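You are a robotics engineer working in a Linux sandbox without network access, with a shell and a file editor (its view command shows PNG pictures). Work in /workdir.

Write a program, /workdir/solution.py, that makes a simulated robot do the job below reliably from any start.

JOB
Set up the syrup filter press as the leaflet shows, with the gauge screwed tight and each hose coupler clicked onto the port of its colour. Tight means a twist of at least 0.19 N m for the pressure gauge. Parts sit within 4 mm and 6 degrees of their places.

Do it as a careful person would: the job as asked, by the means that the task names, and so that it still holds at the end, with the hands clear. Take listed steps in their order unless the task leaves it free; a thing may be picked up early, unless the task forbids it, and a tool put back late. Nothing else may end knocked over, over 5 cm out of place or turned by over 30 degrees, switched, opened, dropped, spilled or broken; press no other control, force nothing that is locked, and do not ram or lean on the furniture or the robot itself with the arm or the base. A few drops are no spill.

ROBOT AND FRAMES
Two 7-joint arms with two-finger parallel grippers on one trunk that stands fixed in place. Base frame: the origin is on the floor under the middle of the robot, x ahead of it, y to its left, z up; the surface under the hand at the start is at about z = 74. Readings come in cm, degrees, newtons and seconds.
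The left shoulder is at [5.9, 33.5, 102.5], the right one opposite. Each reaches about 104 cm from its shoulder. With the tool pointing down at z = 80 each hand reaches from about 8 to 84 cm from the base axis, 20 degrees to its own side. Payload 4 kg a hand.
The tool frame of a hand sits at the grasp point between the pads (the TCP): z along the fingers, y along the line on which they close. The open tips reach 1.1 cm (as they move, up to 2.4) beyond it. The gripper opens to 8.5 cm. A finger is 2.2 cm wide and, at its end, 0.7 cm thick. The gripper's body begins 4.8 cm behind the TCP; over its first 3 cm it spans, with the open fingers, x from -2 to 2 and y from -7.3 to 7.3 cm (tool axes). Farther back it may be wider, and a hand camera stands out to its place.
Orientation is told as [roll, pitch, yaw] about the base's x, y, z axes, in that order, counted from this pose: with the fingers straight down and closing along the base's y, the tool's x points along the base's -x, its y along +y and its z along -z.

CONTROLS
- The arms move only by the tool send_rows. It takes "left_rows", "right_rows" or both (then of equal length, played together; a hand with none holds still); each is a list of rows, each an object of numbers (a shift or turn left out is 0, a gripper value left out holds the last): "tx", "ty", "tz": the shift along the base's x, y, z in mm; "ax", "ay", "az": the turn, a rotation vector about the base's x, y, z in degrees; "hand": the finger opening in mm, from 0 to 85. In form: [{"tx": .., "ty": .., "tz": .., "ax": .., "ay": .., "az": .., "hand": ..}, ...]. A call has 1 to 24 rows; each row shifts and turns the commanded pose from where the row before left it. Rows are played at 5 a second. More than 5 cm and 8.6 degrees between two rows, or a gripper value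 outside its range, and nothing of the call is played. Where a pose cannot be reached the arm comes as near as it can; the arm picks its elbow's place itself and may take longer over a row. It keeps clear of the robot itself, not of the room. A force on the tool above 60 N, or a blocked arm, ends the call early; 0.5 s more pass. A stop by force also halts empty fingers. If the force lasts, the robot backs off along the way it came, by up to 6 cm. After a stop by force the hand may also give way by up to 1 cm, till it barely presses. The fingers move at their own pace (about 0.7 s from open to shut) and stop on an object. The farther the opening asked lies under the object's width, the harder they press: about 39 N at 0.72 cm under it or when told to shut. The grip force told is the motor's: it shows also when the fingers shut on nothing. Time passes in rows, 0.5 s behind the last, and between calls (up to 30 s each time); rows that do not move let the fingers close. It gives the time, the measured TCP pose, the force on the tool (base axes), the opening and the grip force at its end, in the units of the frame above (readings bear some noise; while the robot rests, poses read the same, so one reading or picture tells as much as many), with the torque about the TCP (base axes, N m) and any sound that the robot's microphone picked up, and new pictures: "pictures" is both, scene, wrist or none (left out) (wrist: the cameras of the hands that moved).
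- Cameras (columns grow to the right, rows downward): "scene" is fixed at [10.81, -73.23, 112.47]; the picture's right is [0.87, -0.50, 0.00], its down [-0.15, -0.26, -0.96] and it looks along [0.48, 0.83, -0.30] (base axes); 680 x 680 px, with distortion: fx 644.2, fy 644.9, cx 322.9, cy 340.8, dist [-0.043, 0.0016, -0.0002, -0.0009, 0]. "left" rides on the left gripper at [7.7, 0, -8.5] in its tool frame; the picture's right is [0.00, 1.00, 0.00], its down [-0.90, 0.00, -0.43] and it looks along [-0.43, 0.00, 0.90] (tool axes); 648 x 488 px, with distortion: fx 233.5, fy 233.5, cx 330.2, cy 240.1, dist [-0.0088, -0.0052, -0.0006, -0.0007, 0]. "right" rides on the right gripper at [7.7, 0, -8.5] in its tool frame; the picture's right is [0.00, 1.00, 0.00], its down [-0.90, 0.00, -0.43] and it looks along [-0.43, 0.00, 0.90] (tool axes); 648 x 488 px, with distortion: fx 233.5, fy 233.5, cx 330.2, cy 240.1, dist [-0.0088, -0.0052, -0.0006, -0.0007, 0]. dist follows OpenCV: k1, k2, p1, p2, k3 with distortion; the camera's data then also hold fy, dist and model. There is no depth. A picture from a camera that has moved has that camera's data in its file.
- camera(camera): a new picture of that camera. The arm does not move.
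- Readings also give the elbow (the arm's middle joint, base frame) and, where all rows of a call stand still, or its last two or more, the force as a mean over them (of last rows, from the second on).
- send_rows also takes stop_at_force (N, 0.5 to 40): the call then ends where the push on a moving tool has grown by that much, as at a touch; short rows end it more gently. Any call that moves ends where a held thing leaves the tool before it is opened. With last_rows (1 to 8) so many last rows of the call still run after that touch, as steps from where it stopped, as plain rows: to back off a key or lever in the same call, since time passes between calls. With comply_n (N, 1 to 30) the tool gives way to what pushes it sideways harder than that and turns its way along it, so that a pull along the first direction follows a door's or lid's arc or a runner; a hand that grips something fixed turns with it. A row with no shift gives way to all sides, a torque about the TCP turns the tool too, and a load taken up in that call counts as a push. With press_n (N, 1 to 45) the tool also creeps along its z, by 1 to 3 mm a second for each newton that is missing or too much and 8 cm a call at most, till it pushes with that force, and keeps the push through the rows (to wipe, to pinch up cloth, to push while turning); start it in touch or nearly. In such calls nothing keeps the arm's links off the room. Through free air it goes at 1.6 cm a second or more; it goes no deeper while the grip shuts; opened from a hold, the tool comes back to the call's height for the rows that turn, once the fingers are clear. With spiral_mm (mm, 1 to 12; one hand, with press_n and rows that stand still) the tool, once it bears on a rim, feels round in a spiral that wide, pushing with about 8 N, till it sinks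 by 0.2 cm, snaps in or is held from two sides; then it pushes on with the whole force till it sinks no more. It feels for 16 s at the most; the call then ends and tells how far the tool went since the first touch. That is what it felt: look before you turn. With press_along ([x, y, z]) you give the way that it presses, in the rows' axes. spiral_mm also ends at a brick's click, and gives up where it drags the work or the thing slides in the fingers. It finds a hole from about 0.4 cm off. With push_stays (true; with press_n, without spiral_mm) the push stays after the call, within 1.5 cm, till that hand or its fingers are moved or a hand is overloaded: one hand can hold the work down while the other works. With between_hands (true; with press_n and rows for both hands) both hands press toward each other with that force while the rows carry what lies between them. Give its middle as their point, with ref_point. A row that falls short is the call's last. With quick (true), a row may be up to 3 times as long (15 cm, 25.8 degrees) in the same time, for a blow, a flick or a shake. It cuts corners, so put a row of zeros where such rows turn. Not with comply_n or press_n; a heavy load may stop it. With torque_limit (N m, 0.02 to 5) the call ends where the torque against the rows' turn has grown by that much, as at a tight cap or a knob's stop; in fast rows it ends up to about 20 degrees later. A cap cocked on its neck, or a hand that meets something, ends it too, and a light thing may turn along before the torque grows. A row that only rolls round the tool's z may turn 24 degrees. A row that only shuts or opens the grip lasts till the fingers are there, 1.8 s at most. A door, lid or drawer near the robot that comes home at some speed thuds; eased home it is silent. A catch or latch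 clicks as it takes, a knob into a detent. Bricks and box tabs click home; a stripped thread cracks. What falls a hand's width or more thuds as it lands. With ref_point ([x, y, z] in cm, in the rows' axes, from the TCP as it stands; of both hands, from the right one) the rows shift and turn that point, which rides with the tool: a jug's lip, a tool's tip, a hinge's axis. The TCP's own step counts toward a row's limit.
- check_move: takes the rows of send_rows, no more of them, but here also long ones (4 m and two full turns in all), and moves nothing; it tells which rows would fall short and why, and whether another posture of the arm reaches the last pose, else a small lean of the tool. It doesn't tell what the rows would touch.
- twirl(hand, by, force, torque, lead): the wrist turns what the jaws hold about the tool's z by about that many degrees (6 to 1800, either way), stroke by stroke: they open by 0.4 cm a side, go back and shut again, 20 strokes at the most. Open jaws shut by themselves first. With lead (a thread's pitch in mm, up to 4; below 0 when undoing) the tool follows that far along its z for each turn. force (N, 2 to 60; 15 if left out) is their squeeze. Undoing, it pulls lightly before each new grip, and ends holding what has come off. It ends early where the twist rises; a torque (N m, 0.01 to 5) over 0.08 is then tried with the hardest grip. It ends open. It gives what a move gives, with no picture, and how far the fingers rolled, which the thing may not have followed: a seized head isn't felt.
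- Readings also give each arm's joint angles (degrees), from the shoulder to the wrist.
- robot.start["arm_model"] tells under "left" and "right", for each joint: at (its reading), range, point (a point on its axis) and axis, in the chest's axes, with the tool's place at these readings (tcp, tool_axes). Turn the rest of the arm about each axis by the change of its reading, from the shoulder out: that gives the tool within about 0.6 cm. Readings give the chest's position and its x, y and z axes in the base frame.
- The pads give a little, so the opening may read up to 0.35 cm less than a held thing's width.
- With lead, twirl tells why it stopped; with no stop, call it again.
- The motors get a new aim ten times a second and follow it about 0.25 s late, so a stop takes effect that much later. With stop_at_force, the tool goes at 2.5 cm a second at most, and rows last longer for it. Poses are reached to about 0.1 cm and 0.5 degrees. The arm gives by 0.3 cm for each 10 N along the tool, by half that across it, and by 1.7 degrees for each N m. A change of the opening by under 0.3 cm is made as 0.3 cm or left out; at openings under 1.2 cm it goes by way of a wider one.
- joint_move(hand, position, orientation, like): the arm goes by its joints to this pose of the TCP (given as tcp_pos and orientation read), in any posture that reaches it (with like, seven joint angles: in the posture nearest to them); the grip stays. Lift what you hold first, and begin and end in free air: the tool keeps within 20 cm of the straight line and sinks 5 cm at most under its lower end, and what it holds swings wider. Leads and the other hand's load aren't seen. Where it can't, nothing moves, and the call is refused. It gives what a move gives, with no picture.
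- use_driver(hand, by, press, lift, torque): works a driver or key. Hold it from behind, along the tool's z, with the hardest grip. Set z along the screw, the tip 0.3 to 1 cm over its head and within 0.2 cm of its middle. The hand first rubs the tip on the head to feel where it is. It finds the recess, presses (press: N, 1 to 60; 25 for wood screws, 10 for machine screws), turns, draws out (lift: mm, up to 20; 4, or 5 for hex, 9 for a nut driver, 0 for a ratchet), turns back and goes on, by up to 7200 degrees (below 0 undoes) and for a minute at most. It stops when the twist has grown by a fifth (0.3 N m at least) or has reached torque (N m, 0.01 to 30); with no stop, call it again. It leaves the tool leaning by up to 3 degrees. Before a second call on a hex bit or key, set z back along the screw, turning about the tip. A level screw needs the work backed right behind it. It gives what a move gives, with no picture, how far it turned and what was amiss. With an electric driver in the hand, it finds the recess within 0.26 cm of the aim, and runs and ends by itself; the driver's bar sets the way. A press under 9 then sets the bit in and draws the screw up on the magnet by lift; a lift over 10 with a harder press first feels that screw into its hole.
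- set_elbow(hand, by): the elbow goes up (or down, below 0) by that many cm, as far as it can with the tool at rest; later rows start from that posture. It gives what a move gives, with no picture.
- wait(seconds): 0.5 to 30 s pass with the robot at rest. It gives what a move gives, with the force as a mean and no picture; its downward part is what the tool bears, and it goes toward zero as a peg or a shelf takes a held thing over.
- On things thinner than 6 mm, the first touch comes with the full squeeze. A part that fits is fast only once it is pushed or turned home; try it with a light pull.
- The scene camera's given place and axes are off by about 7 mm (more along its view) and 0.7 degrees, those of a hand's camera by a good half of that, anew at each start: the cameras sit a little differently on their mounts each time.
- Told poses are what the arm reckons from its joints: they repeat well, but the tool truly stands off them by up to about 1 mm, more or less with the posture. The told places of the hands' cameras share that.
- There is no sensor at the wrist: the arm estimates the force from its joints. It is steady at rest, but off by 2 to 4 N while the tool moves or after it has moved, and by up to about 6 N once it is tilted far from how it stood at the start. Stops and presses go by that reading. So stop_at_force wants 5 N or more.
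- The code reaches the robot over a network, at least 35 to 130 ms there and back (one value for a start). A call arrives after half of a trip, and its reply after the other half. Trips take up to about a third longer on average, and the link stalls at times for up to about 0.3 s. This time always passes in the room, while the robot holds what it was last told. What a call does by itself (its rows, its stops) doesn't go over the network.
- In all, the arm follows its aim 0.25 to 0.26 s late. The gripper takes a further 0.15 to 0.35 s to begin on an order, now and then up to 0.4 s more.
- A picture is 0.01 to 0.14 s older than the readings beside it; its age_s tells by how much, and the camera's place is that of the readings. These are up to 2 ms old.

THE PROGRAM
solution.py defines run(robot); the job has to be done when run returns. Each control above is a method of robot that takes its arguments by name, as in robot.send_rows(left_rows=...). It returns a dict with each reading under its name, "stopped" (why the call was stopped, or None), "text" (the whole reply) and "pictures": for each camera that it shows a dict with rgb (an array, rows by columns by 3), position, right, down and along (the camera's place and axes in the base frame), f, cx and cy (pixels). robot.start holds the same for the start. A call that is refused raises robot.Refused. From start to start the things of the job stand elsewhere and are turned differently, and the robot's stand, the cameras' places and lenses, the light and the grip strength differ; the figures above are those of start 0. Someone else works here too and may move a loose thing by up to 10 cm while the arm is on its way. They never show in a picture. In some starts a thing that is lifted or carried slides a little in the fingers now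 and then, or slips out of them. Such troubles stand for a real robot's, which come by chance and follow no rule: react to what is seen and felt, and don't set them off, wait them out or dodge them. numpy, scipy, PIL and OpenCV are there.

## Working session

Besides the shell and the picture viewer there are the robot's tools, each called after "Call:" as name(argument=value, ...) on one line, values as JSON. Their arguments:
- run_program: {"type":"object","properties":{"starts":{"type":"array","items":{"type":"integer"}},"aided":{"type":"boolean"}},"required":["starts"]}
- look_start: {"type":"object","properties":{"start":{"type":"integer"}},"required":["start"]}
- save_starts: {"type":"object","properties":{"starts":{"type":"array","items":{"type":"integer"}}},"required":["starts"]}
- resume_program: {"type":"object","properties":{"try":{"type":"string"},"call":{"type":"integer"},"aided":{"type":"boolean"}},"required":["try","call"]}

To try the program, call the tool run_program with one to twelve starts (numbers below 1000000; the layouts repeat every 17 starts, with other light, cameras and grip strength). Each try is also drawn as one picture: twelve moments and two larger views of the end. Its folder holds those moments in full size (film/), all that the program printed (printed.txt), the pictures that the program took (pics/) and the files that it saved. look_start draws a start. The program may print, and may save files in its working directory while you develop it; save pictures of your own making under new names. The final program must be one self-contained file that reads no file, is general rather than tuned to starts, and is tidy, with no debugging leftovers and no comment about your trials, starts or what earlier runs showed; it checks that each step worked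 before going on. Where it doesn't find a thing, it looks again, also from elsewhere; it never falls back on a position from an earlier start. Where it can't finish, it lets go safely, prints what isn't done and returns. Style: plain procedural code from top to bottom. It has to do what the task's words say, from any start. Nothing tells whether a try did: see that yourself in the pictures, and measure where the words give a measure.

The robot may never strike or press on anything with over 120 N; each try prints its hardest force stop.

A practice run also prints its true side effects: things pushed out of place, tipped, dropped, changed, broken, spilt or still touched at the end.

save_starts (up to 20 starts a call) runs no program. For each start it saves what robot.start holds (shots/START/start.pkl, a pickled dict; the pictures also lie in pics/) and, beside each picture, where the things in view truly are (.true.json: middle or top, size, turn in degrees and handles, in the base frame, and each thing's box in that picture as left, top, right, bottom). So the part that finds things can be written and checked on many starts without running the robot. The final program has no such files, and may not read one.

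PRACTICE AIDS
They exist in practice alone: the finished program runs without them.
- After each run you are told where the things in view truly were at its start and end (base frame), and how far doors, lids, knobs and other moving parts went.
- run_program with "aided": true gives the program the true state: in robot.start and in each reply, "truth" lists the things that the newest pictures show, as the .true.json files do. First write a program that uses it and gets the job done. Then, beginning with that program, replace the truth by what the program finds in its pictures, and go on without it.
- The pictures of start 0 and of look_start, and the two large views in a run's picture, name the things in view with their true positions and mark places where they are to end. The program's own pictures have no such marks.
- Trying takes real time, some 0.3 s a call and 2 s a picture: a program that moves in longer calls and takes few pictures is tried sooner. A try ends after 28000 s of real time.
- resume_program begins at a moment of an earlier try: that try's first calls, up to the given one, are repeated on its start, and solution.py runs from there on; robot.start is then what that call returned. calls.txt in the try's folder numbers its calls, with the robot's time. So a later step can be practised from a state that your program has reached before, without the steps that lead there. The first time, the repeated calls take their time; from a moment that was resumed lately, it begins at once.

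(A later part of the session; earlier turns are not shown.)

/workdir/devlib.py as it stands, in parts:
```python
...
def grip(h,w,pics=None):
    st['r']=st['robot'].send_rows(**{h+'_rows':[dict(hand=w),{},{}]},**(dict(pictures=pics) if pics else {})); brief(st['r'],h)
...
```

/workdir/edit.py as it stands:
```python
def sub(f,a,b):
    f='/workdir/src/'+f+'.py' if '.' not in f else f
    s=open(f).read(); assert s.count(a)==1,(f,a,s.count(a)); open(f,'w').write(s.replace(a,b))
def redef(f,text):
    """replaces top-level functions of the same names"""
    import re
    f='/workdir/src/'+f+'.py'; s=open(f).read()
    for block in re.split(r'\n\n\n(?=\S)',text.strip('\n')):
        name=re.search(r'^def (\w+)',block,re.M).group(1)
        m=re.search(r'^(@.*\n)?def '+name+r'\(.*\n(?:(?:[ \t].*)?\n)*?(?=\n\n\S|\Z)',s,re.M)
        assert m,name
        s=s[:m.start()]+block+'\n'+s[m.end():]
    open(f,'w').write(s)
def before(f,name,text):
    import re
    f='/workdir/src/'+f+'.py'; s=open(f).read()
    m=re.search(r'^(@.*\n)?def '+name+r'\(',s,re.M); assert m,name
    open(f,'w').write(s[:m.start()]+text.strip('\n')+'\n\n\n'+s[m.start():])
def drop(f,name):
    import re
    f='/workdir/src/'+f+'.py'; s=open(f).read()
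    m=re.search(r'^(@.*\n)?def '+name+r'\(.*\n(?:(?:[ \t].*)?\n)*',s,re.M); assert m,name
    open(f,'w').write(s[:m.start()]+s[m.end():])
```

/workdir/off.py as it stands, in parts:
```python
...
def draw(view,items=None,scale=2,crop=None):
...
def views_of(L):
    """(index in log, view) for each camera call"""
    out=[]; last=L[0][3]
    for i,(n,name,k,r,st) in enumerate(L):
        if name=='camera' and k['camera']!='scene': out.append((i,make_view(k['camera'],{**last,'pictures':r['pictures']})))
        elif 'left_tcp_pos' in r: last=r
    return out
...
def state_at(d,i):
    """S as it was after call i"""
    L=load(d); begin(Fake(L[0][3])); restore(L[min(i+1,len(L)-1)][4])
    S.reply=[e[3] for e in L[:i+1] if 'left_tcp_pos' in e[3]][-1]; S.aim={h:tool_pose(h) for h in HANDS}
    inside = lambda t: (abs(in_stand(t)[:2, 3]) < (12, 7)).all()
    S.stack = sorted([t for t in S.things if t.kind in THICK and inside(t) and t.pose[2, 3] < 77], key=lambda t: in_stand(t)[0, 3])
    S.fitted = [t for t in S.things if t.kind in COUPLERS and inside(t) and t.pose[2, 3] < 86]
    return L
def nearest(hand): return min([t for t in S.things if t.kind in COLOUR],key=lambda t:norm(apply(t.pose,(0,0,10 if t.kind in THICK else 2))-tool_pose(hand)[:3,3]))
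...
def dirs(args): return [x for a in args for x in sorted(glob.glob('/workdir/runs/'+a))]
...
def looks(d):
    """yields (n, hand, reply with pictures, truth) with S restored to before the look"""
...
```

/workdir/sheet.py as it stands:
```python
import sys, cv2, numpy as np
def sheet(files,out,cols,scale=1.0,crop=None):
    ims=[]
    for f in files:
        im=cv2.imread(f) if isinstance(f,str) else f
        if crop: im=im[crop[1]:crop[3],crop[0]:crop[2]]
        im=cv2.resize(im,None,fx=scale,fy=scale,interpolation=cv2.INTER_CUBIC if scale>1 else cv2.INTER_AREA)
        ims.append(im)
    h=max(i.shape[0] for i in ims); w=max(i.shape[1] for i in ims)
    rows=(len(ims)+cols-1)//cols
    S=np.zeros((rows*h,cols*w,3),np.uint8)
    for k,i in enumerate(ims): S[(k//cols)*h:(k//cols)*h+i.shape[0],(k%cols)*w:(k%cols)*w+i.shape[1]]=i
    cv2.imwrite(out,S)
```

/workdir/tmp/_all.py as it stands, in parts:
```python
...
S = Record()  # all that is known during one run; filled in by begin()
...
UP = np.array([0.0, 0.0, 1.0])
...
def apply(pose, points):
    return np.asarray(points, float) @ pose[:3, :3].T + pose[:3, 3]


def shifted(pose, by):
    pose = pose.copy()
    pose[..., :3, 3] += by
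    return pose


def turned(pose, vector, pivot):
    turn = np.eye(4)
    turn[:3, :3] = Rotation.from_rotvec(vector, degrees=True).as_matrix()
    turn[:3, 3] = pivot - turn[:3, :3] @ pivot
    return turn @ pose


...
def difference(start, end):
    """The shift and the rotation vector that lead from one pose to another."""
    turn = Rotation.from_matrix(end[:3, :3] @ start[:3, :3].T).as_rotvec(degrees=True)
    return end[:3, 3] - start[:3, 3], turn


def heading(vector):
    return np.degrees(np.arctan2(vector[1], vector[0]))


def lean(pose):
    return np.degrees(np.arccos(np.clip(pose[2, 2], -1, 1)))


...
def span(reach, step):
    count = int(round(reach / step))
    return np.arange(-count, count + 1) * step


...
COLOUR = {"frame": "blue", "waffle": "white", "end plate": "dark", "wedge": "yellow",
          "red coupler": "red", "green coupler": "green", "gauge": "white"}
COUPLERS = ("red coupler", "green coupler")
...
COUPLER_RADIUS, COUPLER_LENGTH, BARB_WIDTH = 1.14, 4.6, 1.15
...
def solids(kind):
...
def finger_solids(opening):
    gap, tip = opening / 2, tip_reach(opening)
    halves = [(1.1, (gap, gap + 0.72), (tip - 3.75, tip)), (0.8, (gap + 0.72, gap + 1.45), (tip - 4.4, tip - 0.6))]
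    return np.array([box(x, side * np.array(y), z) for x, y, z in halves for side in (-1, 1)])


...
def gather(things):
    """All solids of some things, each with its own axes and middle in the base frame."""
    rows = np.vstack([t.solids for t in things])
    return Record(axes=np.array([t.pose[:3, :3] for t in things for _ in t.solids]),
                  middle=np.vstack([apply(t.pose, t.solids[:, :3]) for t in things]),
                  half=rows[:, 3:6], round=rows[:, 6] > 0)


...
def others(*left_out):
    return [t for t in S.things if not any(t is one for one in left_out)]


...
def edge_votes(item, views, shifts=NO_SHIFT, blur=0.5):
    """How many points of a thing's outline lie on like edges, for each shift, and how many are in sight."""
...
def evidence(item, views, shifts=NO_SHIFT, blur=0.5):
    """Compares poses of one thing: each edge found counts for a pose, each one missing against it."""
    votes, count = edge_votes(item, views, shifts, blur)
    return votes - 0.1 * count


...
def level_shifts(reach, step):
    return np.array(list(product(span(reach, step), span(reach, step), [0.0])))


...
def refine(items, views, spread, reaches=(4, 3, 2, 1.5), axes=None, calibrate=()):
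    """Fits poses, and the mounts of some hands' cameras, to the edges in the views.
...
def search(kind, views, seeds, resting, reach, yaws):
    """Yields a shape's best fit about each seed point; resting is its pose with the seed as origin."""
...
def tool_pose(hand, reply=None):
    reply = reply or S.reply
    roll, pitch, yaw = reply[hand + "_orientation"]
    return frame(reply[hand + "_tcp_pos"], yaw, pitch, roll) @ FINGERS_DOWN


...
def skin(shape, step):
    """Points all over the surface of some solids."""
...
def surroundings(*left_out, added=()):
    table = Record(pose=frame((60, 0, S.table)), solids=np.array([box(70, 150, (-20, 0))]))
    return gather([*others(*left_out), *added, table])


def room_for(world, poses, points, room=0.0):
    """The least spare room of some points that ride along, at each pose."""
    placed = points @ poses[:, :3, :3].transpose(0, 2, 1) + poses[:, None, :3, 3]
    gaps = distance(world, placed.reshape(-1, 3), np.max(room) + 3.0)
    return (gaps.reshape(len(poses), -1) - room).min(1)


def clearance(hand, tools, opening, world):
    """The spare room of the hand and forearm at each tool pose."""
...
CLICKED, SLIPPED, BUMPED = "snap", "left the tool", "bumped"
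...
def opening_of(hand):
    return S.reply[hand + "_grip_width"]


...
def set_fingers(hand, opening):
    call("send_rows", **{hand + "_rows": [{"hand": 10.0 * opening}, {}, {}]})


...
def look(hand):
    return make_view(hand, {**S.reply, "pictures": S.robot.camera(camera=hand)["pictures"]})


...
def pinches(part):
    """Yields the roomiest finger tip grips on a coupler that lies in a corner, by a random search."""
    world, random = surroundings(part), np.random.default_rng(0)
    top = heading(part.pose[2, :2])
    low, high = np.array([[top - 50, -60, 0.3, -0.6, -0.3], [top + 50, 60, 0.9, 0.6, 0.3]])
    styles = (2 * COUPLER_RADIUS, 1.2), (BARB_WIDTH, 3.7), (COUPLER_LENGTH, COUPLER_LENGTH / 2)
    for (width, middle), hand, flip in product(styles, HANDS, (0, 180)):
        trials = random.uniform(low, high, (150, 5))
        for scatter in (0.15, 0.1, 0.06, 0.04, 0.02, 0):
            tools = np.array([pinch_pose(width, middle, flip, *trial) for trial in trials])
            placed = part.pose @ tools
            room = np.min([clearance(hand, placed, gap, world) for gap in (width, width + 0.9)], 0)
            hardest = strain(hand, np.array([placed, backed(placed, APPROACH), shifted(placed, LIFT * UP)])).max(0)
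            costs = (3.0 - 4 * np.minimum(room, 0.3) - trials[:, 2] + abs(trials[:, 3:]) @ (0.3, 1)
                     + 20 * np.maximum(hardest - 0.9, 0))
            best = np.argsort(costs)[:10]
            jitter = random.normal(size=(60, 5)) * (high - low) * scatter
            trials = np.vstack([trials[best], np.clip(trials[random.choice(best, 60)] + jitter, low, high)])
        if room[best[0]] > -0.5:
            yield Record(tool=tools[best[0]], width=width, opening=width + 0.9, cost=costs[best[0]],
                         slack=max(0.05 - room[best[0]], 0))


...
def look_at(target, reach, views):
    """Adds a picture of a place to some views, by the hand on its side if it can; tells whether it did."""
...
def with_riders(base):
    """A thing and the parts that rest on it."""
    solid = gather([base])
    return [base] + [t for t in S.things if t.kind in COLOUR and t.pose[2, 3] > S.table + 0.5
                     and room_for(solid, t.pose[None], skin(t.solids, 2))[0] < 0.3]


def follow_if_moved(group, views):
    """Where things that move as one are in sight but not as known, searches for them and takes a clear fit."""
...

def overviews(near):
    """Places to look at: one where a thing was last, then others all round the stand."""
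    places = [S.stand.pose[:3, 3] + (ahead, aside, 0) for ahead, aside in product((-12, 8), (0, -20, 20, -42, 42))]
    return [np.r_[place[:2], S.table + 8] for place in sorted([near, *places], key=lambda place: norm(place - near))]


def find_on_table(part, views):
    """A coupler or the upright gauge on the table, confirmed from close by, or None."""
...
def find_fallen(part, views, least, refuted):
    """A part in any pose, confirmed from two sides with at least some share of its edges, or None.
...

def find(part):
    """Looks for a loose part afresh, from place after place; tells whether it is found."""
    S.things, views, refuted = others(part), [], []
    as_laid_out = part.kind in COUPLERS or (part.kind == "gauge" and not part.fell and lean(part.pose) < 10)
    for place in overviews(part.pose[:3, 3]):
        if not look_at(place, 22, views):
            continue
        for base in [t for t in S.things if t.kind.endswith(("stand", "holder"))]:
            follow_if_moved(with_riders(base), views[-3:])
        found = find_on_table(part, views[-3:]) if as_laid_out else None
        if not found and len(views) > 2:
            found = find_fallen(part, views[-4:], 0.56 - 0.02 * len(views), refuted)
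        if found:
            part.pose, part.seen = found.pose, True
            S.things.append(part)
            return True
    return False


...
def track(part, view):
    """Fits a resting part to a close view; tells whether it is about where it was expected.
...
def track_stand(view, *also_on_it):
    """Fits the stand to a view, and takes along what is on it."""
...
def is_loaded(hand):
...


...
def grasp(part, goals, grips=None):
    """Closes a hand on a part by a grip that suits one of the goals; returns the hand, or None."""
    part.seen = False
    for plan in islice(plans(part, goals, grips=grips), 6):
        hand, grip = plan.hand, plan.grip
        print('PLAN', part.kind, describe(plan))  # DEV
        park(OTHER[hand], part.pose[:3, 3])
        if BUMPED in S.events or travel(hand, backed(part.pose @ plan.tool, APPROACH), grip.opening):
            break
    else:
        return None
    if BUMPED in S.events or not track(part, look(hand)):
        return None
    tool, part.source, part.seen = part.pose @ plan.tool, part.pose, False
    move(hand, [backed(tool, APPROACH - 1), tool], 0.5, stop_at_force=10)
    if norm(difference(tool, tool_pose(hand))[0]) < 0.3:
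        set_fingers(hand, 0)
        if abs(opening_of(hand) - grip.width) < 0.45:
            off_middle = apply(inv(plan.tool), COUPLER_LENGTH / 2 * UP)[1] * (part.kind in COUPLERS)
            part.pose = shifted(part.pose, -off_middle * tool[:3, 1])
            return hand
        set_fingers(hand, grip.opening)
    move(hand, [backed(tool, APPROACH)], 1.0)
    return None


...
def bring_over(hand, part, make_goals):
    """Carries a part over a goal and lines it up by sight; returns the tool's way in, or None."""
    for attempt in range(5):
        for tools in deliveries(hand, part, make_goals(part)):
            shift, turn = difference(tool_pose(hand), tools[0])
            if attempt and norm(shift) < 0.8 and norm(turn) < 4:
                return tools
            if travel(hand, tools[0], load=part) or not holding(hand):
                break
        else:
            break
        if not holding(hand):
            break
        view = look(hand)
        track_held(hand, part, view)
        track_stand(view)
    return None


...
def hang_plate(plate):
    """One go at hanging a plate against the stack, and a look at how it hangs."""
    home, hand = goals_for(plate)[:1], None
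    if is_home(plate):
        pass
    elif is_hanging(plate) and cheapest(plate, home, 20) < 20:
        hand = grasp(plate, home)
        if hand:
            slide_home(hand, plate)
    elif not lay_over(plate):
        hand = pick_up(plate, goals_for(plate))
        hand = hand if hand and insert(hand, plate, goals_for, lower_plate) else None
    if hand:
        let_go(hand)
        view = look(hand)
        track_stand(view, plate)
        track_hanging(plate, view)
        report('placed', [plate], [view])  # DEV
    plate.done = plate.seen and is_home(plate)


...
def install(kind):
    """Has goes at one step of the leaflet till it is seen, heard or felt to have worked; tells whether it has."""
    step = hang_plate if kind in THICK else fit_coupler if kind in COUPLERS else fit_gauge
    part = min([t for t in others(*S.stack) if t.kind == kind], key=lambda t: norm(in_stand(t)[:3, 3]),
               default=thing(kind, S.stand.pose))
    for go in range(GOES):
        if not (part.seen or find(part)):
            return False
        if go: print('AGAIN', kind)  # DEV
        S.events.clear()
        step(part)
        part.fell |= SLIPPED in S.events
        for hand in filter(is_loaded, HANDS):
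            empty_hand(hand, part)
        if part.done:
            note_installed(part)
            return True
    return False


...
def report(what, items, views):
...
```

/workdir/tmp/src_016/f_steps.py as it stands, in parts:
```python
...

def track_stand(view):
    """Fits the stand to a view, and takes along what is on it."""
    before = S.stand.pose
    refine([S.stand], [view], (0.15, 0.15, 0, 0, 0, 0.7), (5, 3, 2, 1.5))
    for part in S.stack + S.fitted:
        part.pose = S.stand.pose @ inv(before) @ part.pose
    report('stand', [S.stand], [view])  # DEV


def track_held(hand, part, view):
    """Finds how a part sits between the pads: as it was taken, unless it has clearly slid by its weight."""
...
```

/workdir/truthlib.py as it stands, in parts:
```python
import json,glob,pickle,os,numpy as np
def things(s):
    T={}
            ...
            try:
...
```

View /workdir/tmp/s.png

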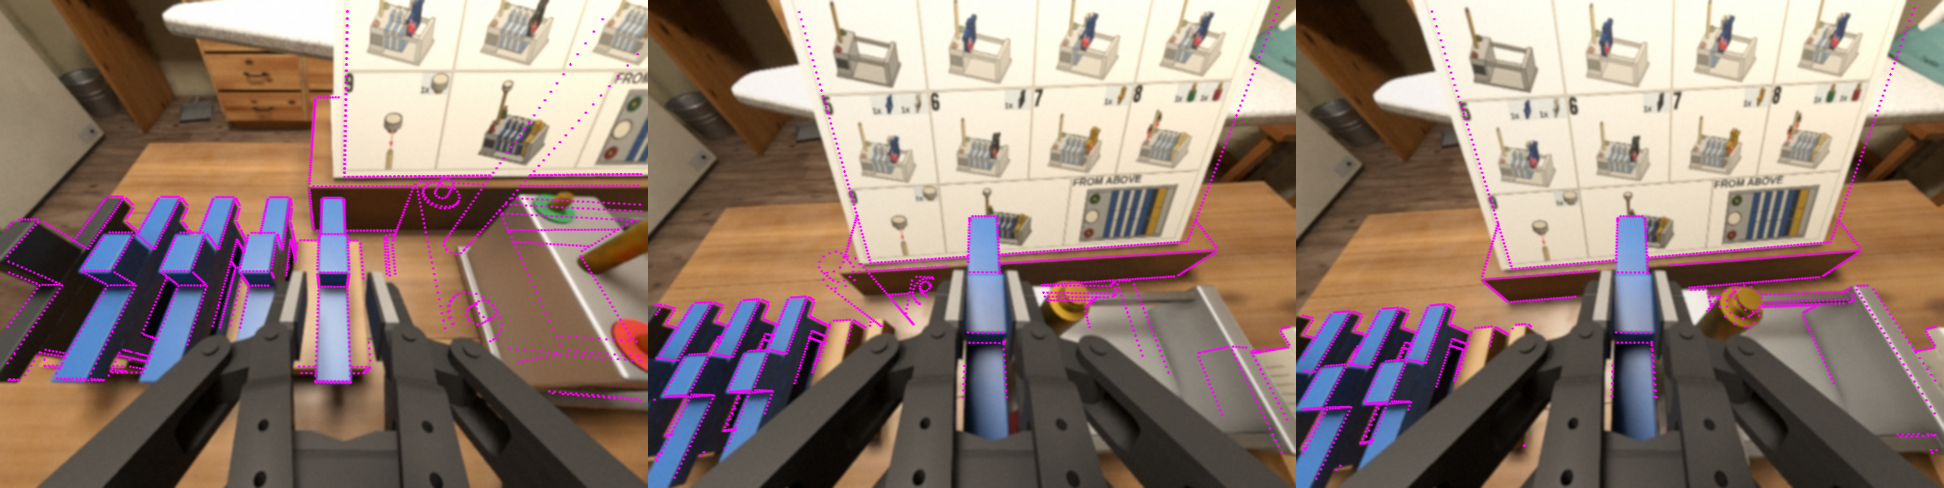

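```bash
cd /workdir && grep -n "^def " src/b_vision.py src/b_wsearch.py && sed -n '/^def edge_votes/,/^def colour_share/p;/^def refine/,/^def [a-z_]*(/p;/^def evidence/,/^def [a-z_]*(/p' src/b_vision.py | head -130
```

```text
src/b_vision.py:5:def make_view(hand, reply):
src/b_vision.py:24:def camera_pose(view):
src/b_vision.py:28:def projection(view):
src/b_vision.py:32:def ramp(value, low, high):
src/b_vision.py:36:def colour_map(view, colour, slack=0):
src/b_vision.py:56:def edge_map(view, blur):
src/b_vision.py:70:def box_edges(kind, step):
src/b_vision.py:85:def drum_edges(solid, eye, step):
src/b_vision.py:101:def outline(item, eye, step):
src/b_vision.py:108:def pixels(matrix, points):
src/b_vision.py:113:def in_sight(view, points, world):
src/b_vision.py:120:def seen_edges(view, item, world, step):
src/b_vision.py:130:def sample_step(item):
src/b_vision.py:134:def look_up(image, matrix, points, shifts):
src/b_vision.py:142:def agreement(found, normals):
src/b_vision.py:149:def edge_votes(item, views, shifts=NO_SHIFT, blur=0.5):
src/b_vision.py:160:def evidence(item, views, shifts=NO_SHIFT, blur=0.5):
src/b_vision.py:166:def edge_share(item, views, shifts=NO_SHIFT, blur=0.5):
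src/b_vision.py:171:def colour_share(item, views, shifts=NO_SHIFT, blur=0.5):
src/b_vision.py:184:def spill(item, views, shifts=NO_SHIFT):
src/b_vision.py:199:def likeness(item, views, shifts=NO_SHIFT, blur=0.5):
src/b_vision.py:205:def likeness_if_free(item, views, shifts=NO_SHIFT, blur=0.5):
src/b_vision.py:212:def best_pose(item, views, poses, shifts, blur, measure=likeness):
src/b_vision.py:222:def level_shifts(reach, step):
src/b_vision.py:226:def find_edges(view, at, normals, reach):
src/b_vision.py:251:def pad_rims(view):
src/b_vision.py:256:def refine(items, views, spread, reaches=(4, 3, 2, 1.5), axes=None, calibrate=()):
src/b_vision.py:305:def colour_spots(views, colour, height, size, count):
src/b_vision.py:324:def search(kind, views, seeds, resting, reach, yaws):
src/b_vision.py:338:def detect(kind, views):
src/b_wsearch.py:5:def outward(world, points):
src/b_wsearch.py:10:def creases(kind):
src/b_wsearch.py:28:def patches(kind):
src/b_wsearch.py:45:def prepare(view):
src/b_wsearch.py:60:def news_map(view, colour):
src/b_wsearch.py:69:def sighted(view, poses, points):
src/b_wsearch.py:79:def pose_scores(kind, poses, views, blur):
src/b_wsearch.py:103:def likely_places(kind, views, count):
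src/b_wsearch.py:119:def about(middle, steps):
src/b_wsearch.py:127:def climb(kind, poses, views, count, length, blur, rounds):
src/b_wsearch.py:141:def locate(part, views, refuted=()):
def edge_votes(item, views, shifts=NO_SHIFT, blur=0.5):
    """How many points of a thing's outline lie on like edges, for each shift, and how many are in sight."""
    votes, count = np.zeros(len(shifts)), 0
    for view in views:
        world = gather(others(item) + [item, view.gripper])
        points, _, normals = seen_edges(view, item, world, sample_step(item) * (2 if blur > 1 else 1))
        votes += agreement(look_up(edge_map(view, blur), projection(view), points, shifts), normals)
        count += len(points)
    return votes, count


def evidence(item, views, shifts=NO_SHIFT, blur=0.5):
def evidence(item, views, shifts=NO_SHIFT, blur=0.5):
    """Compares poses of one thing: each edge found counts for a pose, each one missing against it."""
    """Compares poses of one thing: each edge found counts for a pose, each one missing against it."""
    votes, count = edge_votes(item, views, shifts, blur)
    votes, count = edge_votes(item, views, shifts, blur)
    return votes - 0.1 * count
    return votes - 0.1 * count




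def edge_share(item, views, shifts=NO_SHIFT, blur=0.5):
def edge_share(item, views, shifts=NO_SHIFT, blur=0.5):
    votes, count = edge_votes(item, views, shifts, blur)
    return np.maximum(votes, 0) / (count + 8)


def colour_share(item, views, shifts=NO_SHIFT, blur=0.5):
def refine(items, views, spread, reaches=(4, 3, 2, 1.5), axes=None, calibrate=()):
    """Fits poses, and the mounts of some hands' cameras, to the edges in the views.

    spread tells how far the three shifts and three turns may be off, in the given
    frame or else along the base's axes about the thing's origin.
    """
    firmness = 1 / np.r_[np.tile(np.maximum(spread, 1e-4), len(items)), [0.5] * 6 * len(calibrate)] ** 2
    moved = np.zeros(len(firmness))
    for reach in reaches:
        blocks, errors, weights = [], [], []
        bases = [frame(item.pose[:3, 3]) if axes is None else axes for item in items]
        for view in views:
            world = gather(others(*items) + items + [view.gripper])
            targets = [(item, world, [(n, bases[n], 1)]) for n, item in enumerate(items)]
            camera = []
            if view.hand in calibrate:
                targets += [(rim, gather([rim]), []) for rim in pad_rims(view) if reach < 10]
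                camera = [(len(items) + calibrate.index(view.hand), camera_pose(view), -1)]
            for item, blockers, columns in targets:
                points, at, normals = seen_edges(view, item, blockers, sample_step(item))
                if len(points) == 0:
                    continue
                matrix = projection(view)
                depth = points @ matrix[2, :3] + matrix[2, 3]
                slope = (normals @ matrix[:2, :3] - np.outer((normals * at).sum(1), matrix[2, :3])) / depth[:, None]
                block = np.zeros((len(points), len(firmness)))
                for column, base, sign in columns + camera:
                    twist = np.radians(np.cross(points - base[:3, 3], slope))
                    block[:, 6 * column:6 * column + 6] = sign * np.c_[slope @ base[:3, :3], twist @ base[:3, :3]]
                error, weight = find_edges(view, at, normals, reach)
                blocks.append(block)
                errors.append(error)
                weights.append(weight / 3)
        if not blocks:
            return
        block, error, weight = np.vstack(blocks), np.concatenate(errors), np.concatenate(weights)
        change = np.zeros(len(firmness))
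        for _ in range(6):
            trust = weight / (1 + ((error - block @ change) / (0.3 * reach)) ** 2)
            change = np.linalg.solve(block.T @ (block * trust[:, None]) + np.diag(firmness),
                                     block.T @ (trust * error) - firmness * moved)
        moved += change
        change = change.reshape(-1, 2, 3)
        for item, base, (shift, turn) in zip(items, bases, change):
            item.pose = shifted(turned(item.pose, base[:3, :3] @ turn, base[:3, 3]), base[:3, :3] @ shift)
        for hand, (shift, turn) in zip(calibrate, change[len(items):]):
            S.mount[hand] = S.mount[hand] @ turned(frame(shift), turn, shift)


def colour_spots(views, colour, height, size, count):
```

```bash
cd /workdir && cat > t_watch.py <<'E'
from off import *
R=[]
for d in dirs(sys.argv[1:]):
    for n,h,mk,truth in looks(d):
        v=mk()
        for base in [t for t in S.things if t.kind.endswith(("stand","holder"))]:
            g=with_riders(base); votes,counts=zip(*[edge_votes(i,[v]) for i in g])
            if sum(counts)>150:
                sh=np.sum(votes)/sum(counts); R.append((base.kind=='stand',sh,sum(counts)))
                if sh<0.3: print(d[-11:],n,base.kind,round(sh,2),sum(counts),is_loaded(h),flush=True)
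R=np.array(R)
for k in (0,1): print(k,(R[:,0]==k).sum(),np.percentile(R[R[:,0]==k,1],[0,1,5,25,50]))
E
(timeout 560 ./py t_watch.py '024_start5*' > tmp/o1.txt &  timeout 560 ./py t_watch.py '024_start6*' '019*' > tmp/o2.txt; wait); cat tmp/o1.txt tmp/o2.txt
```

```text
024_start52 214 stand 0.29 181 False
024_start52 214 waffle holder 0.27 224 False
024_start52 295 frame holder 0.19 351 False
024_start53 325 stand 0.25 380 False
024_start53 330 stand 0.27 659 False
024_start54 224 stand 0.28 162 True
024_start54 279 stand 0.27 475 False
024_start58 27 stand -0.03 388 False
024_start58 34 stand -0.04 194 True
024_start58 39 stand -0.02 196 True
024_start58 50 stand -0.03 205 True
0 283 [0.19 0.36 0.5  0.64 0.7 ]
1 295 [-0.04 -0.02  0.36  0.58  0.66]
024_start60 261 stand 0.28 515 True
019_start49 281 stand 0.19 510 False
0 386 [0.32 0.35 0.51 0.63 0.68]
1 357 [0.19 0.33 0.44 0.62 0.68]
```

```bash
cd /workdir && ./py - <<'E'
from edit import *
redef('e_steps','''def follow_if_moved(base, views):
    """Tells whether the stand or a holder is as known; if not, searches for it together with what rests on it."""
    def share():
        votes, counts = zip(*[edge_votes(item, views) for item in group])
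        return np.sum(votes) / sum(counts) if sum(counts) > 120 else np.nan

    def place(poses):
        for item, pose in zip(group, poses):
            item.pose = pose

    group = with_riders(base)
    known = best = np.array([item.pose for item in group])
    as_known = share()
    base.seen |= as_known > 0.3
    if not as_known < 0.15:
        return True
    for reach, step, blur in ((11, 0.5, 2.0), (1.6, 0.2, 1.0), (0.3, 0.1, 0.5)):
        shifts, fits = level_shifts(reach, step), []
        for yaw in span(3 * reach, 4 * step):
            poses = turned(best, yaw * UP, best[0, :3, 3])
            place(poses)
            scores = sum(evidence(item, views, shifts, blur) for item in group)
            fits.append((scores.max(), shifted(poses, shifts[scores.argmax()])))
        best = max(fits, key=lambda fit: fit[0])[1]
    place(best)
    print('MOVED', base.kind, round(as_known, 2), round(share(), 2), *difference(known[0], best[0]))  # DEV
    base.seen = share() > 0.33
    if not base.seen:
        place(known)
    return base.seen and norm(difference(known[0], best[0])[0]) < 0.5
''')
before('e_steps','overviews','''def all_in_place(views):
    """Whether the stand and the holders are where they were, as far as some views show them."""
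    return all([follow_if_moved(base, views) for base in S.things if base.kind.endswith(("stand", "holder"))])
''')
redef('e_steps','''def find(part):
    """Looks for a loose part and the stand afresh, from place after place; tells whether they are found."""
    S.things, views, refuted, part.seen = others(part), [], [], False
    as_laid_out = part.kind in COUPLERS or (part.kind == "gauge" and not part.fell and lean(part.pose) < 10)
    for place in overviews(part.pose[:3, 3]):
        if not look_at(place, 22, views):
            continue
        all_in_place(views[-3:])
        found = not part.seen and as_laid_out and find_on_table(part, views[-3:])
        if not (found or part.seen) and len(views) > 2:
            found = find_fallen(part, views[-4:], 0.56 - 0.02 * len(views), refuted)
        if found:
            part.pose, part.seen = found.pose, True
            S.things.append(part)
        if part.seen and S.stand.seen:
            return True
    return False
''')
redef('f_steps','''def track_stand(view):
    """Fits the stand to a view, and takes along what is on it; tells whether it is known where it is."""
    all_in_place([view])
    before, (_, *riders) = S.stand.pose, with_riders(S.stand)
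    refine([S.stand], [view], (0.15, 0.15, 0, 0, 0, 0.7), (5, 3, 2, 1.5))
    for part in riders:
        part.pose = S.stand.pose @ inv(before) @ part.pose
    report('stand', [S.stand], [view])  # DEV
    return S.stand.seen
''')
sub('f_steps','''    if BUMPED in S.events or not track(part, look(hand)):
        return None
''','''    view = look(hand)
    if BUMPED in S.events or not all_in_place([view]) or not track(part, view):
        return None
''')
sub('f_steps','''        track_stand(view)
    return None
''','''        if not track_stand(view):
            break
    return None
''')
sub('f_steps','track_stand(view, plate)','track_stand(view)')
sub('f_steps','if not (part.seen or find(part)):','if not (part.seen and S.stand.seen or find(part)):')
sub('e_steps','''    return [base] + [t for t in S.things if t.kind in COLOUR and t.pose[2, 3] > S.table + 0.5
                     and room_for(solid, t.pose[None], skin(t.solids, 2))[0] < 0.3]
''','''    raised = [t for t in S.things if t.kind in COLOUR and apply(t.pose, 2 * UP)[2] > S.table + 2.4]
    return [base] + [t for t in raised if room_for(solid, t.pose[None], skin(t.solids, 0.7))[0] < 0.5]
''')
E
./py - <<'E'
from off import *
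for n,h,mk,truth in looks(dirs(['024_start58'])[0]):
    if n in (27,34,39,50):
        t0=time.time(); print(n,all_in_place([mk()]),S.stand.seen,time.time()-t0)
for d in dirs(['024_start5[5-8]']):
  for n,h,mk,truth in looks(d):
    r=with_riders(S.stand)[1:]; want=S.stack+S.fitted
    if {id(x) for x in r}!={id(x) for x in want}: print(d[-7:],n,is_loaded(h),[t.kind for t in r if all(t is not w for w in want)],[t.kind for t in want if all(t is not w for w in r)])
t0=time.time(); v=mk(); print(all_in_place([v]),time.time()-t0)
E
```

```text
MOVED stand -0.03 0.72 [-0.8 -8.9  0. ] [0.  0.  1.2]
27 False True 0.5137615203857422
MOVED stand -0.04 0.43 [-0.5 -8.8  0. ] [ 0.  -0.  -0.4]
34 False True 0.3020052909851074
MOVED stand -0.02 0.43 [-0.4 -8.7  0. ] [-0.   0.  -0.8]
39 False True 0.2951946258544922
MOVED stand -0.03 0.57 [ -0.9 -10.2   0. ] [0. 0. 2.]
50 False True 0.2956984043121338Traceback (most recent call last):
  File "<stdin>", line 9, in <module>
  File "/workdir/off.py", line 108, in <lambda>
    restore(st); set_stack(); yield n,k['camera'],(lambda: make_view(k['camera'],{**S.reply,'pictures':decode(r)})),r.get('truth')
                                                           ~~~~~~~~~^^^^^^^^^^^^^^^^^^^^^^^^^^^^^^^^^^^^^^^^^^^^^^
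  File "/workdir/tmp/_all.py", line 307, in make_view
    opening = reply[hand + "_grip_width"]
              ~~~~~^^^^^^^^^^^^^^^^^^^^^^
KeyError: 'scene_grip_width'
```

```bash
cd /workdir && ./seg 024_start57 218 262 150 | cut -c1-160 | grep -v 'held \|share' | head -60; echo; ./seg 024_start56 262 275 150 | cut -c1-160 | grep -v 'held \|share'
```

```text
 #218 458.7 set_e l {'by': 30} [48.68, -14.47, 81.59] [-22.1, 1.7, 96.7] F [-0.3, 0.4, 3.4] w 2.04 left hand out of reach, approached as far as the ar
 #219 459.9 l [53.08, -14.48, 81.59] [-22.0, 1.7, 96.7] F [-0.7, 0.4, 1.3] w 2.04
 #220 camera left
track red coupler [ 56.02 -15.45 75.15 -89.37 -10.66 96.8 ] edge 0.55 col 1.0 err [0.02 0.05 0.05] true yaw 97.0 tilt 90
 #221 462.8 l {'saf': 10} [55.12, -14.56, 77.49] [-22.3, 2.0, 96.2] F [-4.1, 0.6, 8.8] w 2.16
 #222 464.5 l [53.22, -14.52, 81.65] [-22.1, 1.7, 96.2] F [-0.9, 1.2, 0.7] w 2.16
 #224 467.6 l [51.02, -14.18, 103.04] [-7.5, 13.0, 119.3] F [0.2, 0.2, 0.6] w 2.16
 #225 469.5 l [51.02, -14.18, 103.04] [-7.5, 13.0, 119.3] F [0.2, 0.3, 0.7] w 8.51 heard: thud
 #226 camera left
found red coupler [ 45.34 -10.01 75.15 -78.96 -43.2 118.68] edge 0.48 col 1.0 err [-0.06 0.09 -0.35] true yaw 54.0 tilt 77
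 #228 473.0 l [47.14, -14.18, 93.68] [-2.8, 10.2, 179.6] F [-0.8, 0.9, 1.0] w 8.51
 #229 475.6 l [43.32, -14.18, 84.34] [-0.1, 14.9, -120.2] F [1.6, -0.6, 1.1] w 8.51
 #230 camera left
track red coupler [ 45.46 -10.27 75.15 -79.7 -41.8 117.68] edge 0.46 col 1.0 err [ 0.06 -0.17 -0.35] true yaw 54.0 tilt 77
AGAIN red coupler
PLAN red coupler l2.3/-100g:3.6
 #232 482.0 l [43.33, -14.17, 84.35] [-0.1, 14.9, -120.3] F [1.7, -0.5, 1.2] w 3.53
 #233 484.8 l [44.95, -13.21, 84.29] [-11.1, 1.3, 178.7] F [-0.3, 0.1, 0.3] w 3.53
 #234 487.7 l [46.57, -12.18, 81.65] [-0.2, -9.9, 117.7] F [0.2, -0.4, 0.9] w 3.53
 #235 camera left
track red coupler [ 45.38 -9.9 75.15 -81.63 -37.9 114.9 ] edge 0.52 col 1.0 err [-0.02 0.2 -0.35] true yaw 54.0 tilt 77
 #236 491.0 l {'saf': 10} [45.93, -11.09, 76.77] [-0.2, -10.0, 115.1] F [0.1, -0.2, 1.7] w 3.53
 #237 492.7 l [45.93, -11.1, 76.78] [-0.2, -10.0, 115.1] F [0.2, 0.0, 2.0] w 2.27
 #238 494.7 l [45.91, -11.09, 82.77] [-0.2, -10.0, 115.1] F [-0.1, 1.6, 0.5] w 2.27
 #240 504.4 l [53.72, -1.29, 96.11] [-6.2, -6.1, 122.1] F [1.0, 0.3, 0.9] w 2.27
 #241 507.6 l [57.7, 22.86, 96.96] [-6.4, 11.8, 143.7] F [-0.5, 0.2, 0.4] w 2.27
 #242 509.9 l [61.46, 33.12, 90.03] [-1.9, 6.3, 151.9] F [1.0, 0.0, 1.3] w 2.27
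 #243 511.4 l [65.84, 34.87, 82.74] [-0.3, -9.9, 150.0] F [0.0, 1.7, 0.4] w 2.24
 #244 camera left
stand stand [ 46.77 4.39 87.5 0. 0. -87.56] edge 0.6 col 0.71 err [-0.03 -0.11 -0. ] true yaw -88.0 tilt 0
 #245 515.4 l {'saf': 6} [65.7, 34.99, 78.97] [-0.2, -9.4, 150.0] F [0.0, 0.6, 2.3] w 2.24
 #246 518.3 l {'saf': 6} [65.69, 35.07, 76.83] [-0.2, -9.4, 150.0] F [-0.5, 1.2, 1.8] w 2.24 stopped in row 12: force
 #247 519.9 l [65.7, 35.07, 76.83] [-0.2, -9.4, 150.0] F [-0.4, 1.3, 1.5] w 3.19
 #248 521.8 l [66.4, 34.59, 81.7] [-0.2, -9.4, 150.0] F [0.9, 1.8, -0.2] w 3.19
 #250 525.2 l [65.87, 34.94, 104.03] [0.2, 0.1, 150.1] F [-0.3, 0.4, 2.0] w 3.19
 #251 527.2 l [65.87, 34.94, 104.0] [0.2, 0.1, 150.1] F [0.7, -0.5, 2.7] w 8.51
 #252 camera left
found red coupler [ 64.75 35.54 75.15 -45.43 -77.69 149.68] edge 0.63 col 1.0 err [-0.05 0.04 0.05] true yaw 60.0 tilt 90
 #254 530.9 l [63.29, 36.45, 85.03] [0.2, 0.1, 150.1] F [-0.3, -0.9, 2.0] w 8.51
 #255 camera left
track red coupler [ 64.78 35.51 75.15 -44.88 -78.01 150.09] edge 0.51 col 1.0 err [-0.02 0.01 0.05] true yaw 60.0 tilt 90
AGAIN red coupler
PLAN red coupler l2.3/-80:1.2
 #257 533.9 l [63.3, 36.44, 85.06] [0.2, 0.1, 150.1] F [-0.3, -0.8, 2.0] w 3.53
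 #258 535.2 l [64.51, 35.72, 81.72] [-0.1, 9.8, 150.0] F [-0.2, 0.6, 1.5] w 3.53
 #259 camera left
track red coupler [ 64.77 35.52 75.15 -44.45 -78.26 150.4 ] edge 0.58 col 1.0 err [-0.03 0.02 0.05] true yaw 60.0 tilt 90
 #260 538.1 l {'saf': 10} [65.22, 35.31, 76.78] [-0.1, 9.9, 150.5] F [-0.7, 0.3, 1.4] w 3.53
 #261 539.9 l [65.2, 35.26, 76.82] [0.0, 10.2, 150.5] F [0.2, 0.4, 2.1] w 2.24
 #262 541.8 l [65.28, 35.26, 82.85] [0.0, 10.2, 150.5] F [0.1, 0.4, 0.6] w 2.24

 #262 548.6 r [49.79, -25.14, 82.0] [20.7, -7.2, -6.8] F [-1.3, -1.8, 0.0] w 2.12
 #264 550.9 r [51.7, -24.03, 91.59] [6.3, -11.0, 35.0] F [0.0, -1.0, -0.2] w 2.12
 #265 553.2 r [54.23, -22.41, 104.11] [0.3, -0.1, 90.1] F [-0.2, 0.0, 0.2] w 2.12
 #266 555.2 r [54.23, -22.4, 104.11] [0.3, -0.1, 90.1] F [-0.2, 0.1, 0.3] w 8.53 heard: thud, thud
 #267 camera right
found green coupler [ 40.83 -25.09 75.15 -41.2 -80.01 152.75] edge 0.55 col 1.0 err [0.33 0.21 0.05] true yaw 62.0 tilt 90
 #269 559.2 r [41.04, -23.24, 85.21] [0.2, -0.1, 90.1] F [1.6, -1.0, -0.1] w 8.53
 #270 camera right
track green coupler [ 40.6 -25.45 75.15 -41.58 -79.82 152.49] edge 0.51 col 1.0 err [0.3 0.05 0.05] true yaw 61.0 tilt 91
AGAIN green coupler
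PLAN green coupler l2.3/-70:1.8
 #272 564.9 r [36.52, -52.99, 97.65] [0.0, -0.2, 44.7] F [0.9, -0.9, -0.1] w 8.53
 #273 568.7 r [32.07, -82.71, 110.09] [-0.2, 0.2, -0.3] F [0.2, -0.7, -0.7] w 8.53
 #274 570.4 set_e r {'by': 30} [32.06, -82.67, 110.13] [-0.3, 0.2, -0.3] F [0.4, -0.7, -0.2] w 8.53 right hand out of reach, approached as far as the 
```

```bash
cd /workdir && ./seg 024_start57 208 222 190 | grep -E 'PLAN|#221|#222'; ./seg 024_start56 250 262 190 | cut -c1-160| grep -v 'held \|share'; ./py - <<'E'
from off import *
ims=[]
for d,i in (('024_start57',220),('024_start56',260)):
    L=state_at(d,i+1); V=dict(views_of(L)); v=V[i]; h=v.hand; p=nearest(h)
    print(L[i+1][2].keys(), S.reply[h+'_grip_force'], L[i+2][3][h+'_grip_force'], L[i-1][3][h+'_grip_force'])
    print(inv(p.pose)@tool_pose(h)); print(room_for(gather([p]),tool_pose(h)[None],skin(finger_solids(2.05),0.2)), clearance(h,[tool_pose(h)],2.05,surroundings(p)))
    ims.append(draw(v,scale=4,crop=(apply(p.pose,(0,0,2)),350)))
sheet(ims,'tmp/s.png',2)
E
```

```text
 #221 462.8 l {'saf': 10} [55.12, -14.56, 77.49] [-22.3, 2.0, 96.2] F [-4.1, 0.6, 8.8] w 2.16
 #222 464.5 l [53.22, -14.52, 81.65] [-22.1, 1.7, 96.2] F [-0.9, 1.2, 0.7] w 2.16
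 #251 525.0 l [26.39, -15.81, 87.55] [0.1, 0.2, 101.6] F [-0.5, 1.1, -0.9] w 8.53
 #252 528.5 l [29.23, 11.74, 99.07] [0.1, -0.1, 142.5] F [0.1, 0.8, 2.2] w 8.53
 #253 531.9 l [31.99, 37.37, 109.96] [0.1, -0.1, -180.0] F [-0.3, 2.7, 1.1] w 8.53
 #255 533.9 r [31.9, -82.74, 110.11] [0.2, 0.4, 179.9] F [-1.0, 0.2, -0.3] w 2.05
 #256 536.7 r [36.81, -66.58, 102.34] [-5.5, -2.3, 128.1] F [0.3, -1.6, 1.2] w 2.05
 #257 539.2 r [41.76, -50.38, 94.37] [-2.3, -11.8, 75.8] F [0.3, -1.3, 0.3] w 2.05
 #258 541.6 r [46.19, -35.98, 87.25] [10.8, -14.1, 28.1] F [-1.4, -1.1, 2.1] w 2.05
 #259 543.5 r [49.42, -25.17, 81.98] [20.7, -7.2, -6.4] F [0.6, -0.1, 1.4] w 2.05
 #260 camera right
track green coupler [ 51.98 -23.01 75.15 -6.31 -89.78 175.98] edge 0.44 col 1.0 err [0.38 0.09 0.05] true yaw 175.0 tilt 90
 #261 546.9 r {'saf': 10} [50.72, -23.53, 77.6] [20.8, -7.4, -7.0] F [-2.6, -2.4, 6.8] w 2.12
 #262 548.6 r [49.79, -25.14, 82.0] [20.7, -7.2, -6.8] F [-1.3, -1.8, 0.0] w 2.12
dict_keys(['left_rows', 'stop_at_force']) 3.7 3.8 0.1
[[-0.03  0.38  0.92 -2.34]
 [ 0.01  0.93 -0.38  0.79]
 [-1.   -0.   -0.04  3.28]
 [ 0.    0.    0.    1.  ]]
[-0.27] [0.]
dict_keys(['right_rows', 'stop_at_force']) 2.7 2.7 0.1
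[[ 0.13 -0.35  0.93 -2.45]
 [-0.05 -0.94 -0.35  0.58]
 [ 0.99 -0.   -0.14  3.45]
 [ 0.    0.    0.    1.  ]]
[-0.34] [0.44]
```

View /workdir/tmp/s.png

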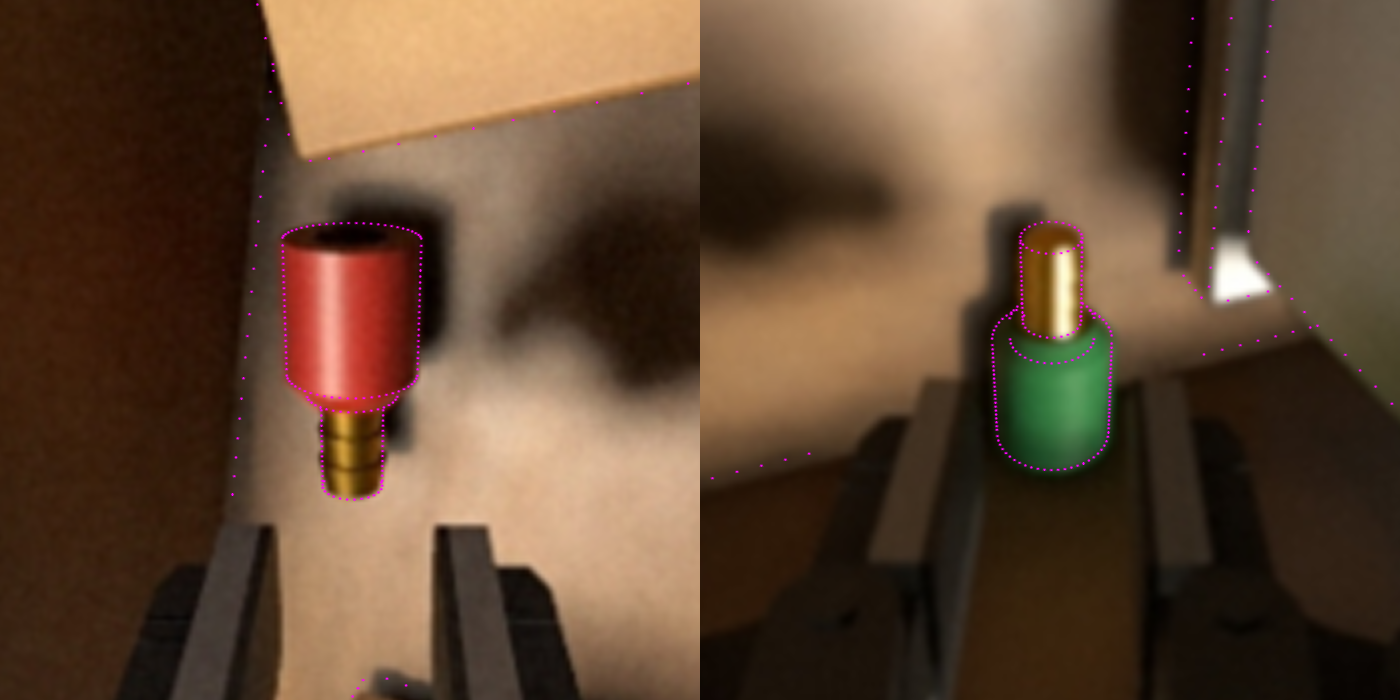

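```bash
cd /workdir && ./py - <<'E'
from edit import *
sub('d_plan','''    world, random = surroundings(part), np.random.default_rng(0)
    top = heading(part.pose[2, :2])
''','''    random, top = np.random.default_rng(0), heading(part.pose[2, :2])
    body = Record(pose=part.pose, solids=part.solids[:2])
''')
sub('d_plan','''(BARB_WIDTH, 3.7), (COUPLER_LENGTH''','''(BARB_WIDTH, 4.3), (COUPLER_LENGTH''')
sub('d_plan','''        trials = random.uniform(low, high, (150, 5))
''','''        world = surroundings(part, added=[body] * (width == BARB_WIDTH))
        trials = random.uniform(low, high, (150, 5))
''')
sub('f_steps','''            return hand
        set_fingers(hand, grip.opening)
''','''            return hand
    if S.reply[hand + "_grip_force"] > 1.5:
        set_fingers(hand, max(grip.opening, opening_of(hand) + 0.5))
''')
E
grep -h '^track\|^placed\|^stand' runs/024*/printed.txt | python -c "
import sys,re,numpy as np,collections
D=collections.defaultdict(list)
for l in sys.stdin:
    m=re.search(r'^(\w+) ([a-z ]+) \[.*err \[([^\]]*)\]',l)
    if m: D[m[1]+' '+m[2].split()[-1]].append(np.linalg.norm(np.array(m[3].split(),float)))
for k,v in D.items(): print(k,len(v),np.percentile(v,[50,90,98,100]).round(2))
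"; grep -H '^track.*coupler\|^track gauge' runs/024*/printed.txt | sed 's/runs.024_start//;s/.printed.txt//' | awk -F'err' '{split($2,a,/[][ ]+/); if (a[2]^2+a[3]^2>0.04) print}' | cut -c1-170; cat t_nook.py | head -30; python dist.py '024_*' | tail -30
```

```text
track frame 54 [0.06 0.1  0.14 0.21]
stand stand 265 [0.09 0.18 0.23 8.89]
placed frame 52 [0.06 0.12 0.22 0.23]
track waffle 38 [0.07 0.18 0.26 0.27]
placed waffle 37 [0.08 0.18 0.22 0.23]
track plate 12 [0.05 0.12 0.16 0.17]
placed plate 12 [0.1  0.16 0.21 0.22]
track wedge 12 [0.07 0.18 0.18 0.18]
placed wedge 12 [0.07 0.13 0.17 0.18]
track coupler 64 [0.09 0.25 0.4  6.79]
track gauge 26 [0.09 0.18 5.07 9.92]
51:track green coupler [ 45.67 -26.3   75.15  89.94  -3.25 -92.07] edge 0.55 col 0.94 err [-0.03  0.2   0.05] true yaw -92.0 tilt 90
52:track red coupler [  41.2   -17.04   75.15    0.87  -90.   -179.44] edge 0.55 col 1.0 err [-0.2  -0.04  0.05] true yaw -180.0 tilt 90
52:track gauge [39.14 36.5  75.53 -0.    0.   -3.  ] edge 0.65 col 1.0 err [-0.06 -0.2   0.03] true yaw -151.0 tilt 0
53:track gauge [38.01 15.12 75.53 -0.    0.    6.  ] edge 0.02 col 0.02 err [-1.39  9.82  0.03] true yaw -153.0 tilt 0
56:track green coupler [ 51.98 -23.01  75.15  -6.31 -89.78 175.98] edge 0.44 col 1.0 err [0.38 0.09 0.05] true yaw 175.0 tilt 90
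56:track green coupler [ 40.6  -25.45  75.15 -41.58 -79.82 152.49] edge 0.51 col 1.0 err [0.3  0.05 0.05] true yaw 61.0 tilt 91
57:track red coupler [ 45.38  -9.9   75.15 -81.63 -37.9  114.9 ] edge 0.52 col 1.0 err [-0.02  0.2  -0.35] true yaw 54.0 tilt 77
57:track green coupler [ 39.65 -21.17  75.15 -90.    -0.31  90.2 ] edge 0.01 col 0.02 err [6.75 0.73 0.05] true yaw -146.0 tilt 90
58:track green coupler [  78.89  -28.86   75.15   77.84  -45.18 -120.13] edge 0.5 col 0.85 err [0.09 0.24 0.05] true yaw 150.0 tilt 90
59:track red coupler [ 31.77 -13.7   75.15 -28.77  85.28  18.64] edge 0.44 col 1.0 err [-0.23 -0.1   0.05] true yaw 18.0 tilt 90
60:track red coupler [ 28.64 -19.92  75.15  65.11  62.14 -46.34] edge 0.49 col 1.0 err [-0.16  0.18  0.05] true yaw -46.0 tilt 90
60:track gauge [29.81 48.89 75.53  0.   -0.    6.  ] edge 0.69 col 1.0 err [-0.09 -0.21  0.03] true yaw -25.0 tilt 0
from off import *
rng=np.random.default_rng(0); ims=[]
for s in (5,6,11,12,16):
    truth_world(s)
    x=HEAD_FACE
    for k in STACK:
        part=[t for t in others(*S.stack) if t.kind==k][0]; part.pose=on_stand(x+THICK[k]/2,0,2); x+=THICK[k]; S.stack.append(part)
    part=max([t for t in S.things if t.kind in COUPLERS],key=lambda t:t.pose[0,3]); world=surroundings(part)
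    print(s,'gaps',{t.kind:round(float(distance(gather([t]),apply(part.pose,skin(part.solids,.5)),20.).min()),1) for t in S.things if t.kind in('plinth','stand','waffle holder')})
    def tools(v,mode,flip):
        # roll about axis, tilt, skew, depth, along
        out=[]
        for roll,tilt,skew,depth,along in v:
            z={'body':1.2,'barb':3.7,'end':2.3}[mode]
            if mode=='end': t=frame(yaw=roll+180)@frame((0,along,z),pitch=90+tilt/4)@frame((0,0,-depth),yaw=90+flip+skew/2)
            else: t=frame(yaw=roll+180)@frame((0,0,z+along),pitch=90)@frame(yaw=skew)@frame(pitch=tilt)@frame((0,0,-depth),yaw=flip)
            out.append(backed(part.pose@t@FINGERS_DOWN,tip_reach(W[mode])))
        return np.array(out)
    W={'body':2.28,'barb':1.15,'end':4.6}
    for mode in W:
      for sk in (0,25):
        lo=np.array([-50,-60,-sk,0.3,-0.6]); hi=np.array([50,60,sk,0.9,0.6]); best=(-9,)
        for hand in HANDS:
          for flip in (0,180):
            v=rng.uniform(lo,hi,(200,5))
            for it in range(5):
                T=tools(v,mode,flip); op=W[mode]+0.8+(0.5 if sk else 0)
                c=np.minimum(clearance(hand,T,op,world),(1-strain(hand,T))*2); o=np.argsort(-c)[:12]
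                if c[o[0]]>best[0]: best=(round(c[o[0]],2),hand,flip,v[o[0]].round(1))
                v=np.clip(v[rng.choice(o,80)]+rng.normal(size=(80,5))*(hi-lo)*0.12/(it+1),lo,hi)
   230 AGAIN red coupler
   252 hose coupler moved [19.4 45.6 -0.4] turn 6.0 since #235 t=527.2
   255 AGAIN red coupler
   299 hose coupler moved [-6.9 -1.3  0. ] turn -248.0 since #288 t=611.9
   310 AGAIN green coupler
== 024_start58
   27 filter press stand moved [-0.6 -9.   0. ] turn 2.0 since #17 t=76.2
   50 filter press stand moved [ 0.1 -1.4  0. ] turn 0.0 since #39 t=102.6
   101 AGAIN frame
   145 stopped in row 5 (left hand): the held thing left the tool; the comman
   163 AGAIN frame
   205 AGAIN frame
   224 AGAIN frame
   279 AGAIN frame
   319 held moved [-0.24 -0.09  0.78] [0.18 1.65 0.12]
   416 hose coupler moved [ 21.2 -18.5   0. ] turn 126.0 since #398 t=786.0
   419 AGAIN green coupler
== 024_start59
== 024_start60
== 024_start61
   225 hose coupler moved [-0.4  9.4  0. ] turn -325.0 since #210 t=461.0
   228 AGAIN red coupler
== 024_start62
   232 hose coupler moved [ 0.5 -9.9  0. ] turn 99.0 since #232 t=504.6
   232 hose coupler moved [-0.5  9.9  0. ] turn -99.0 since #219 t=504.6
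   236 hose coupler moved [ 0.5 -9.9  0. ] turn 99.0 since #236 t=509.9
   236 hose coupler moved [-0.5  9.9  0. ] turn -99.0 since #232 t=509.9
   236 AGAIN red coupler
   245 hose coupler moved [ 0.5 -9.9  0. ] turn 99.0 since #245 t=531.0
   245 hose coupler moved [-0.5  9.9  0. ] turn -99.0 since #236 t=531.0
```

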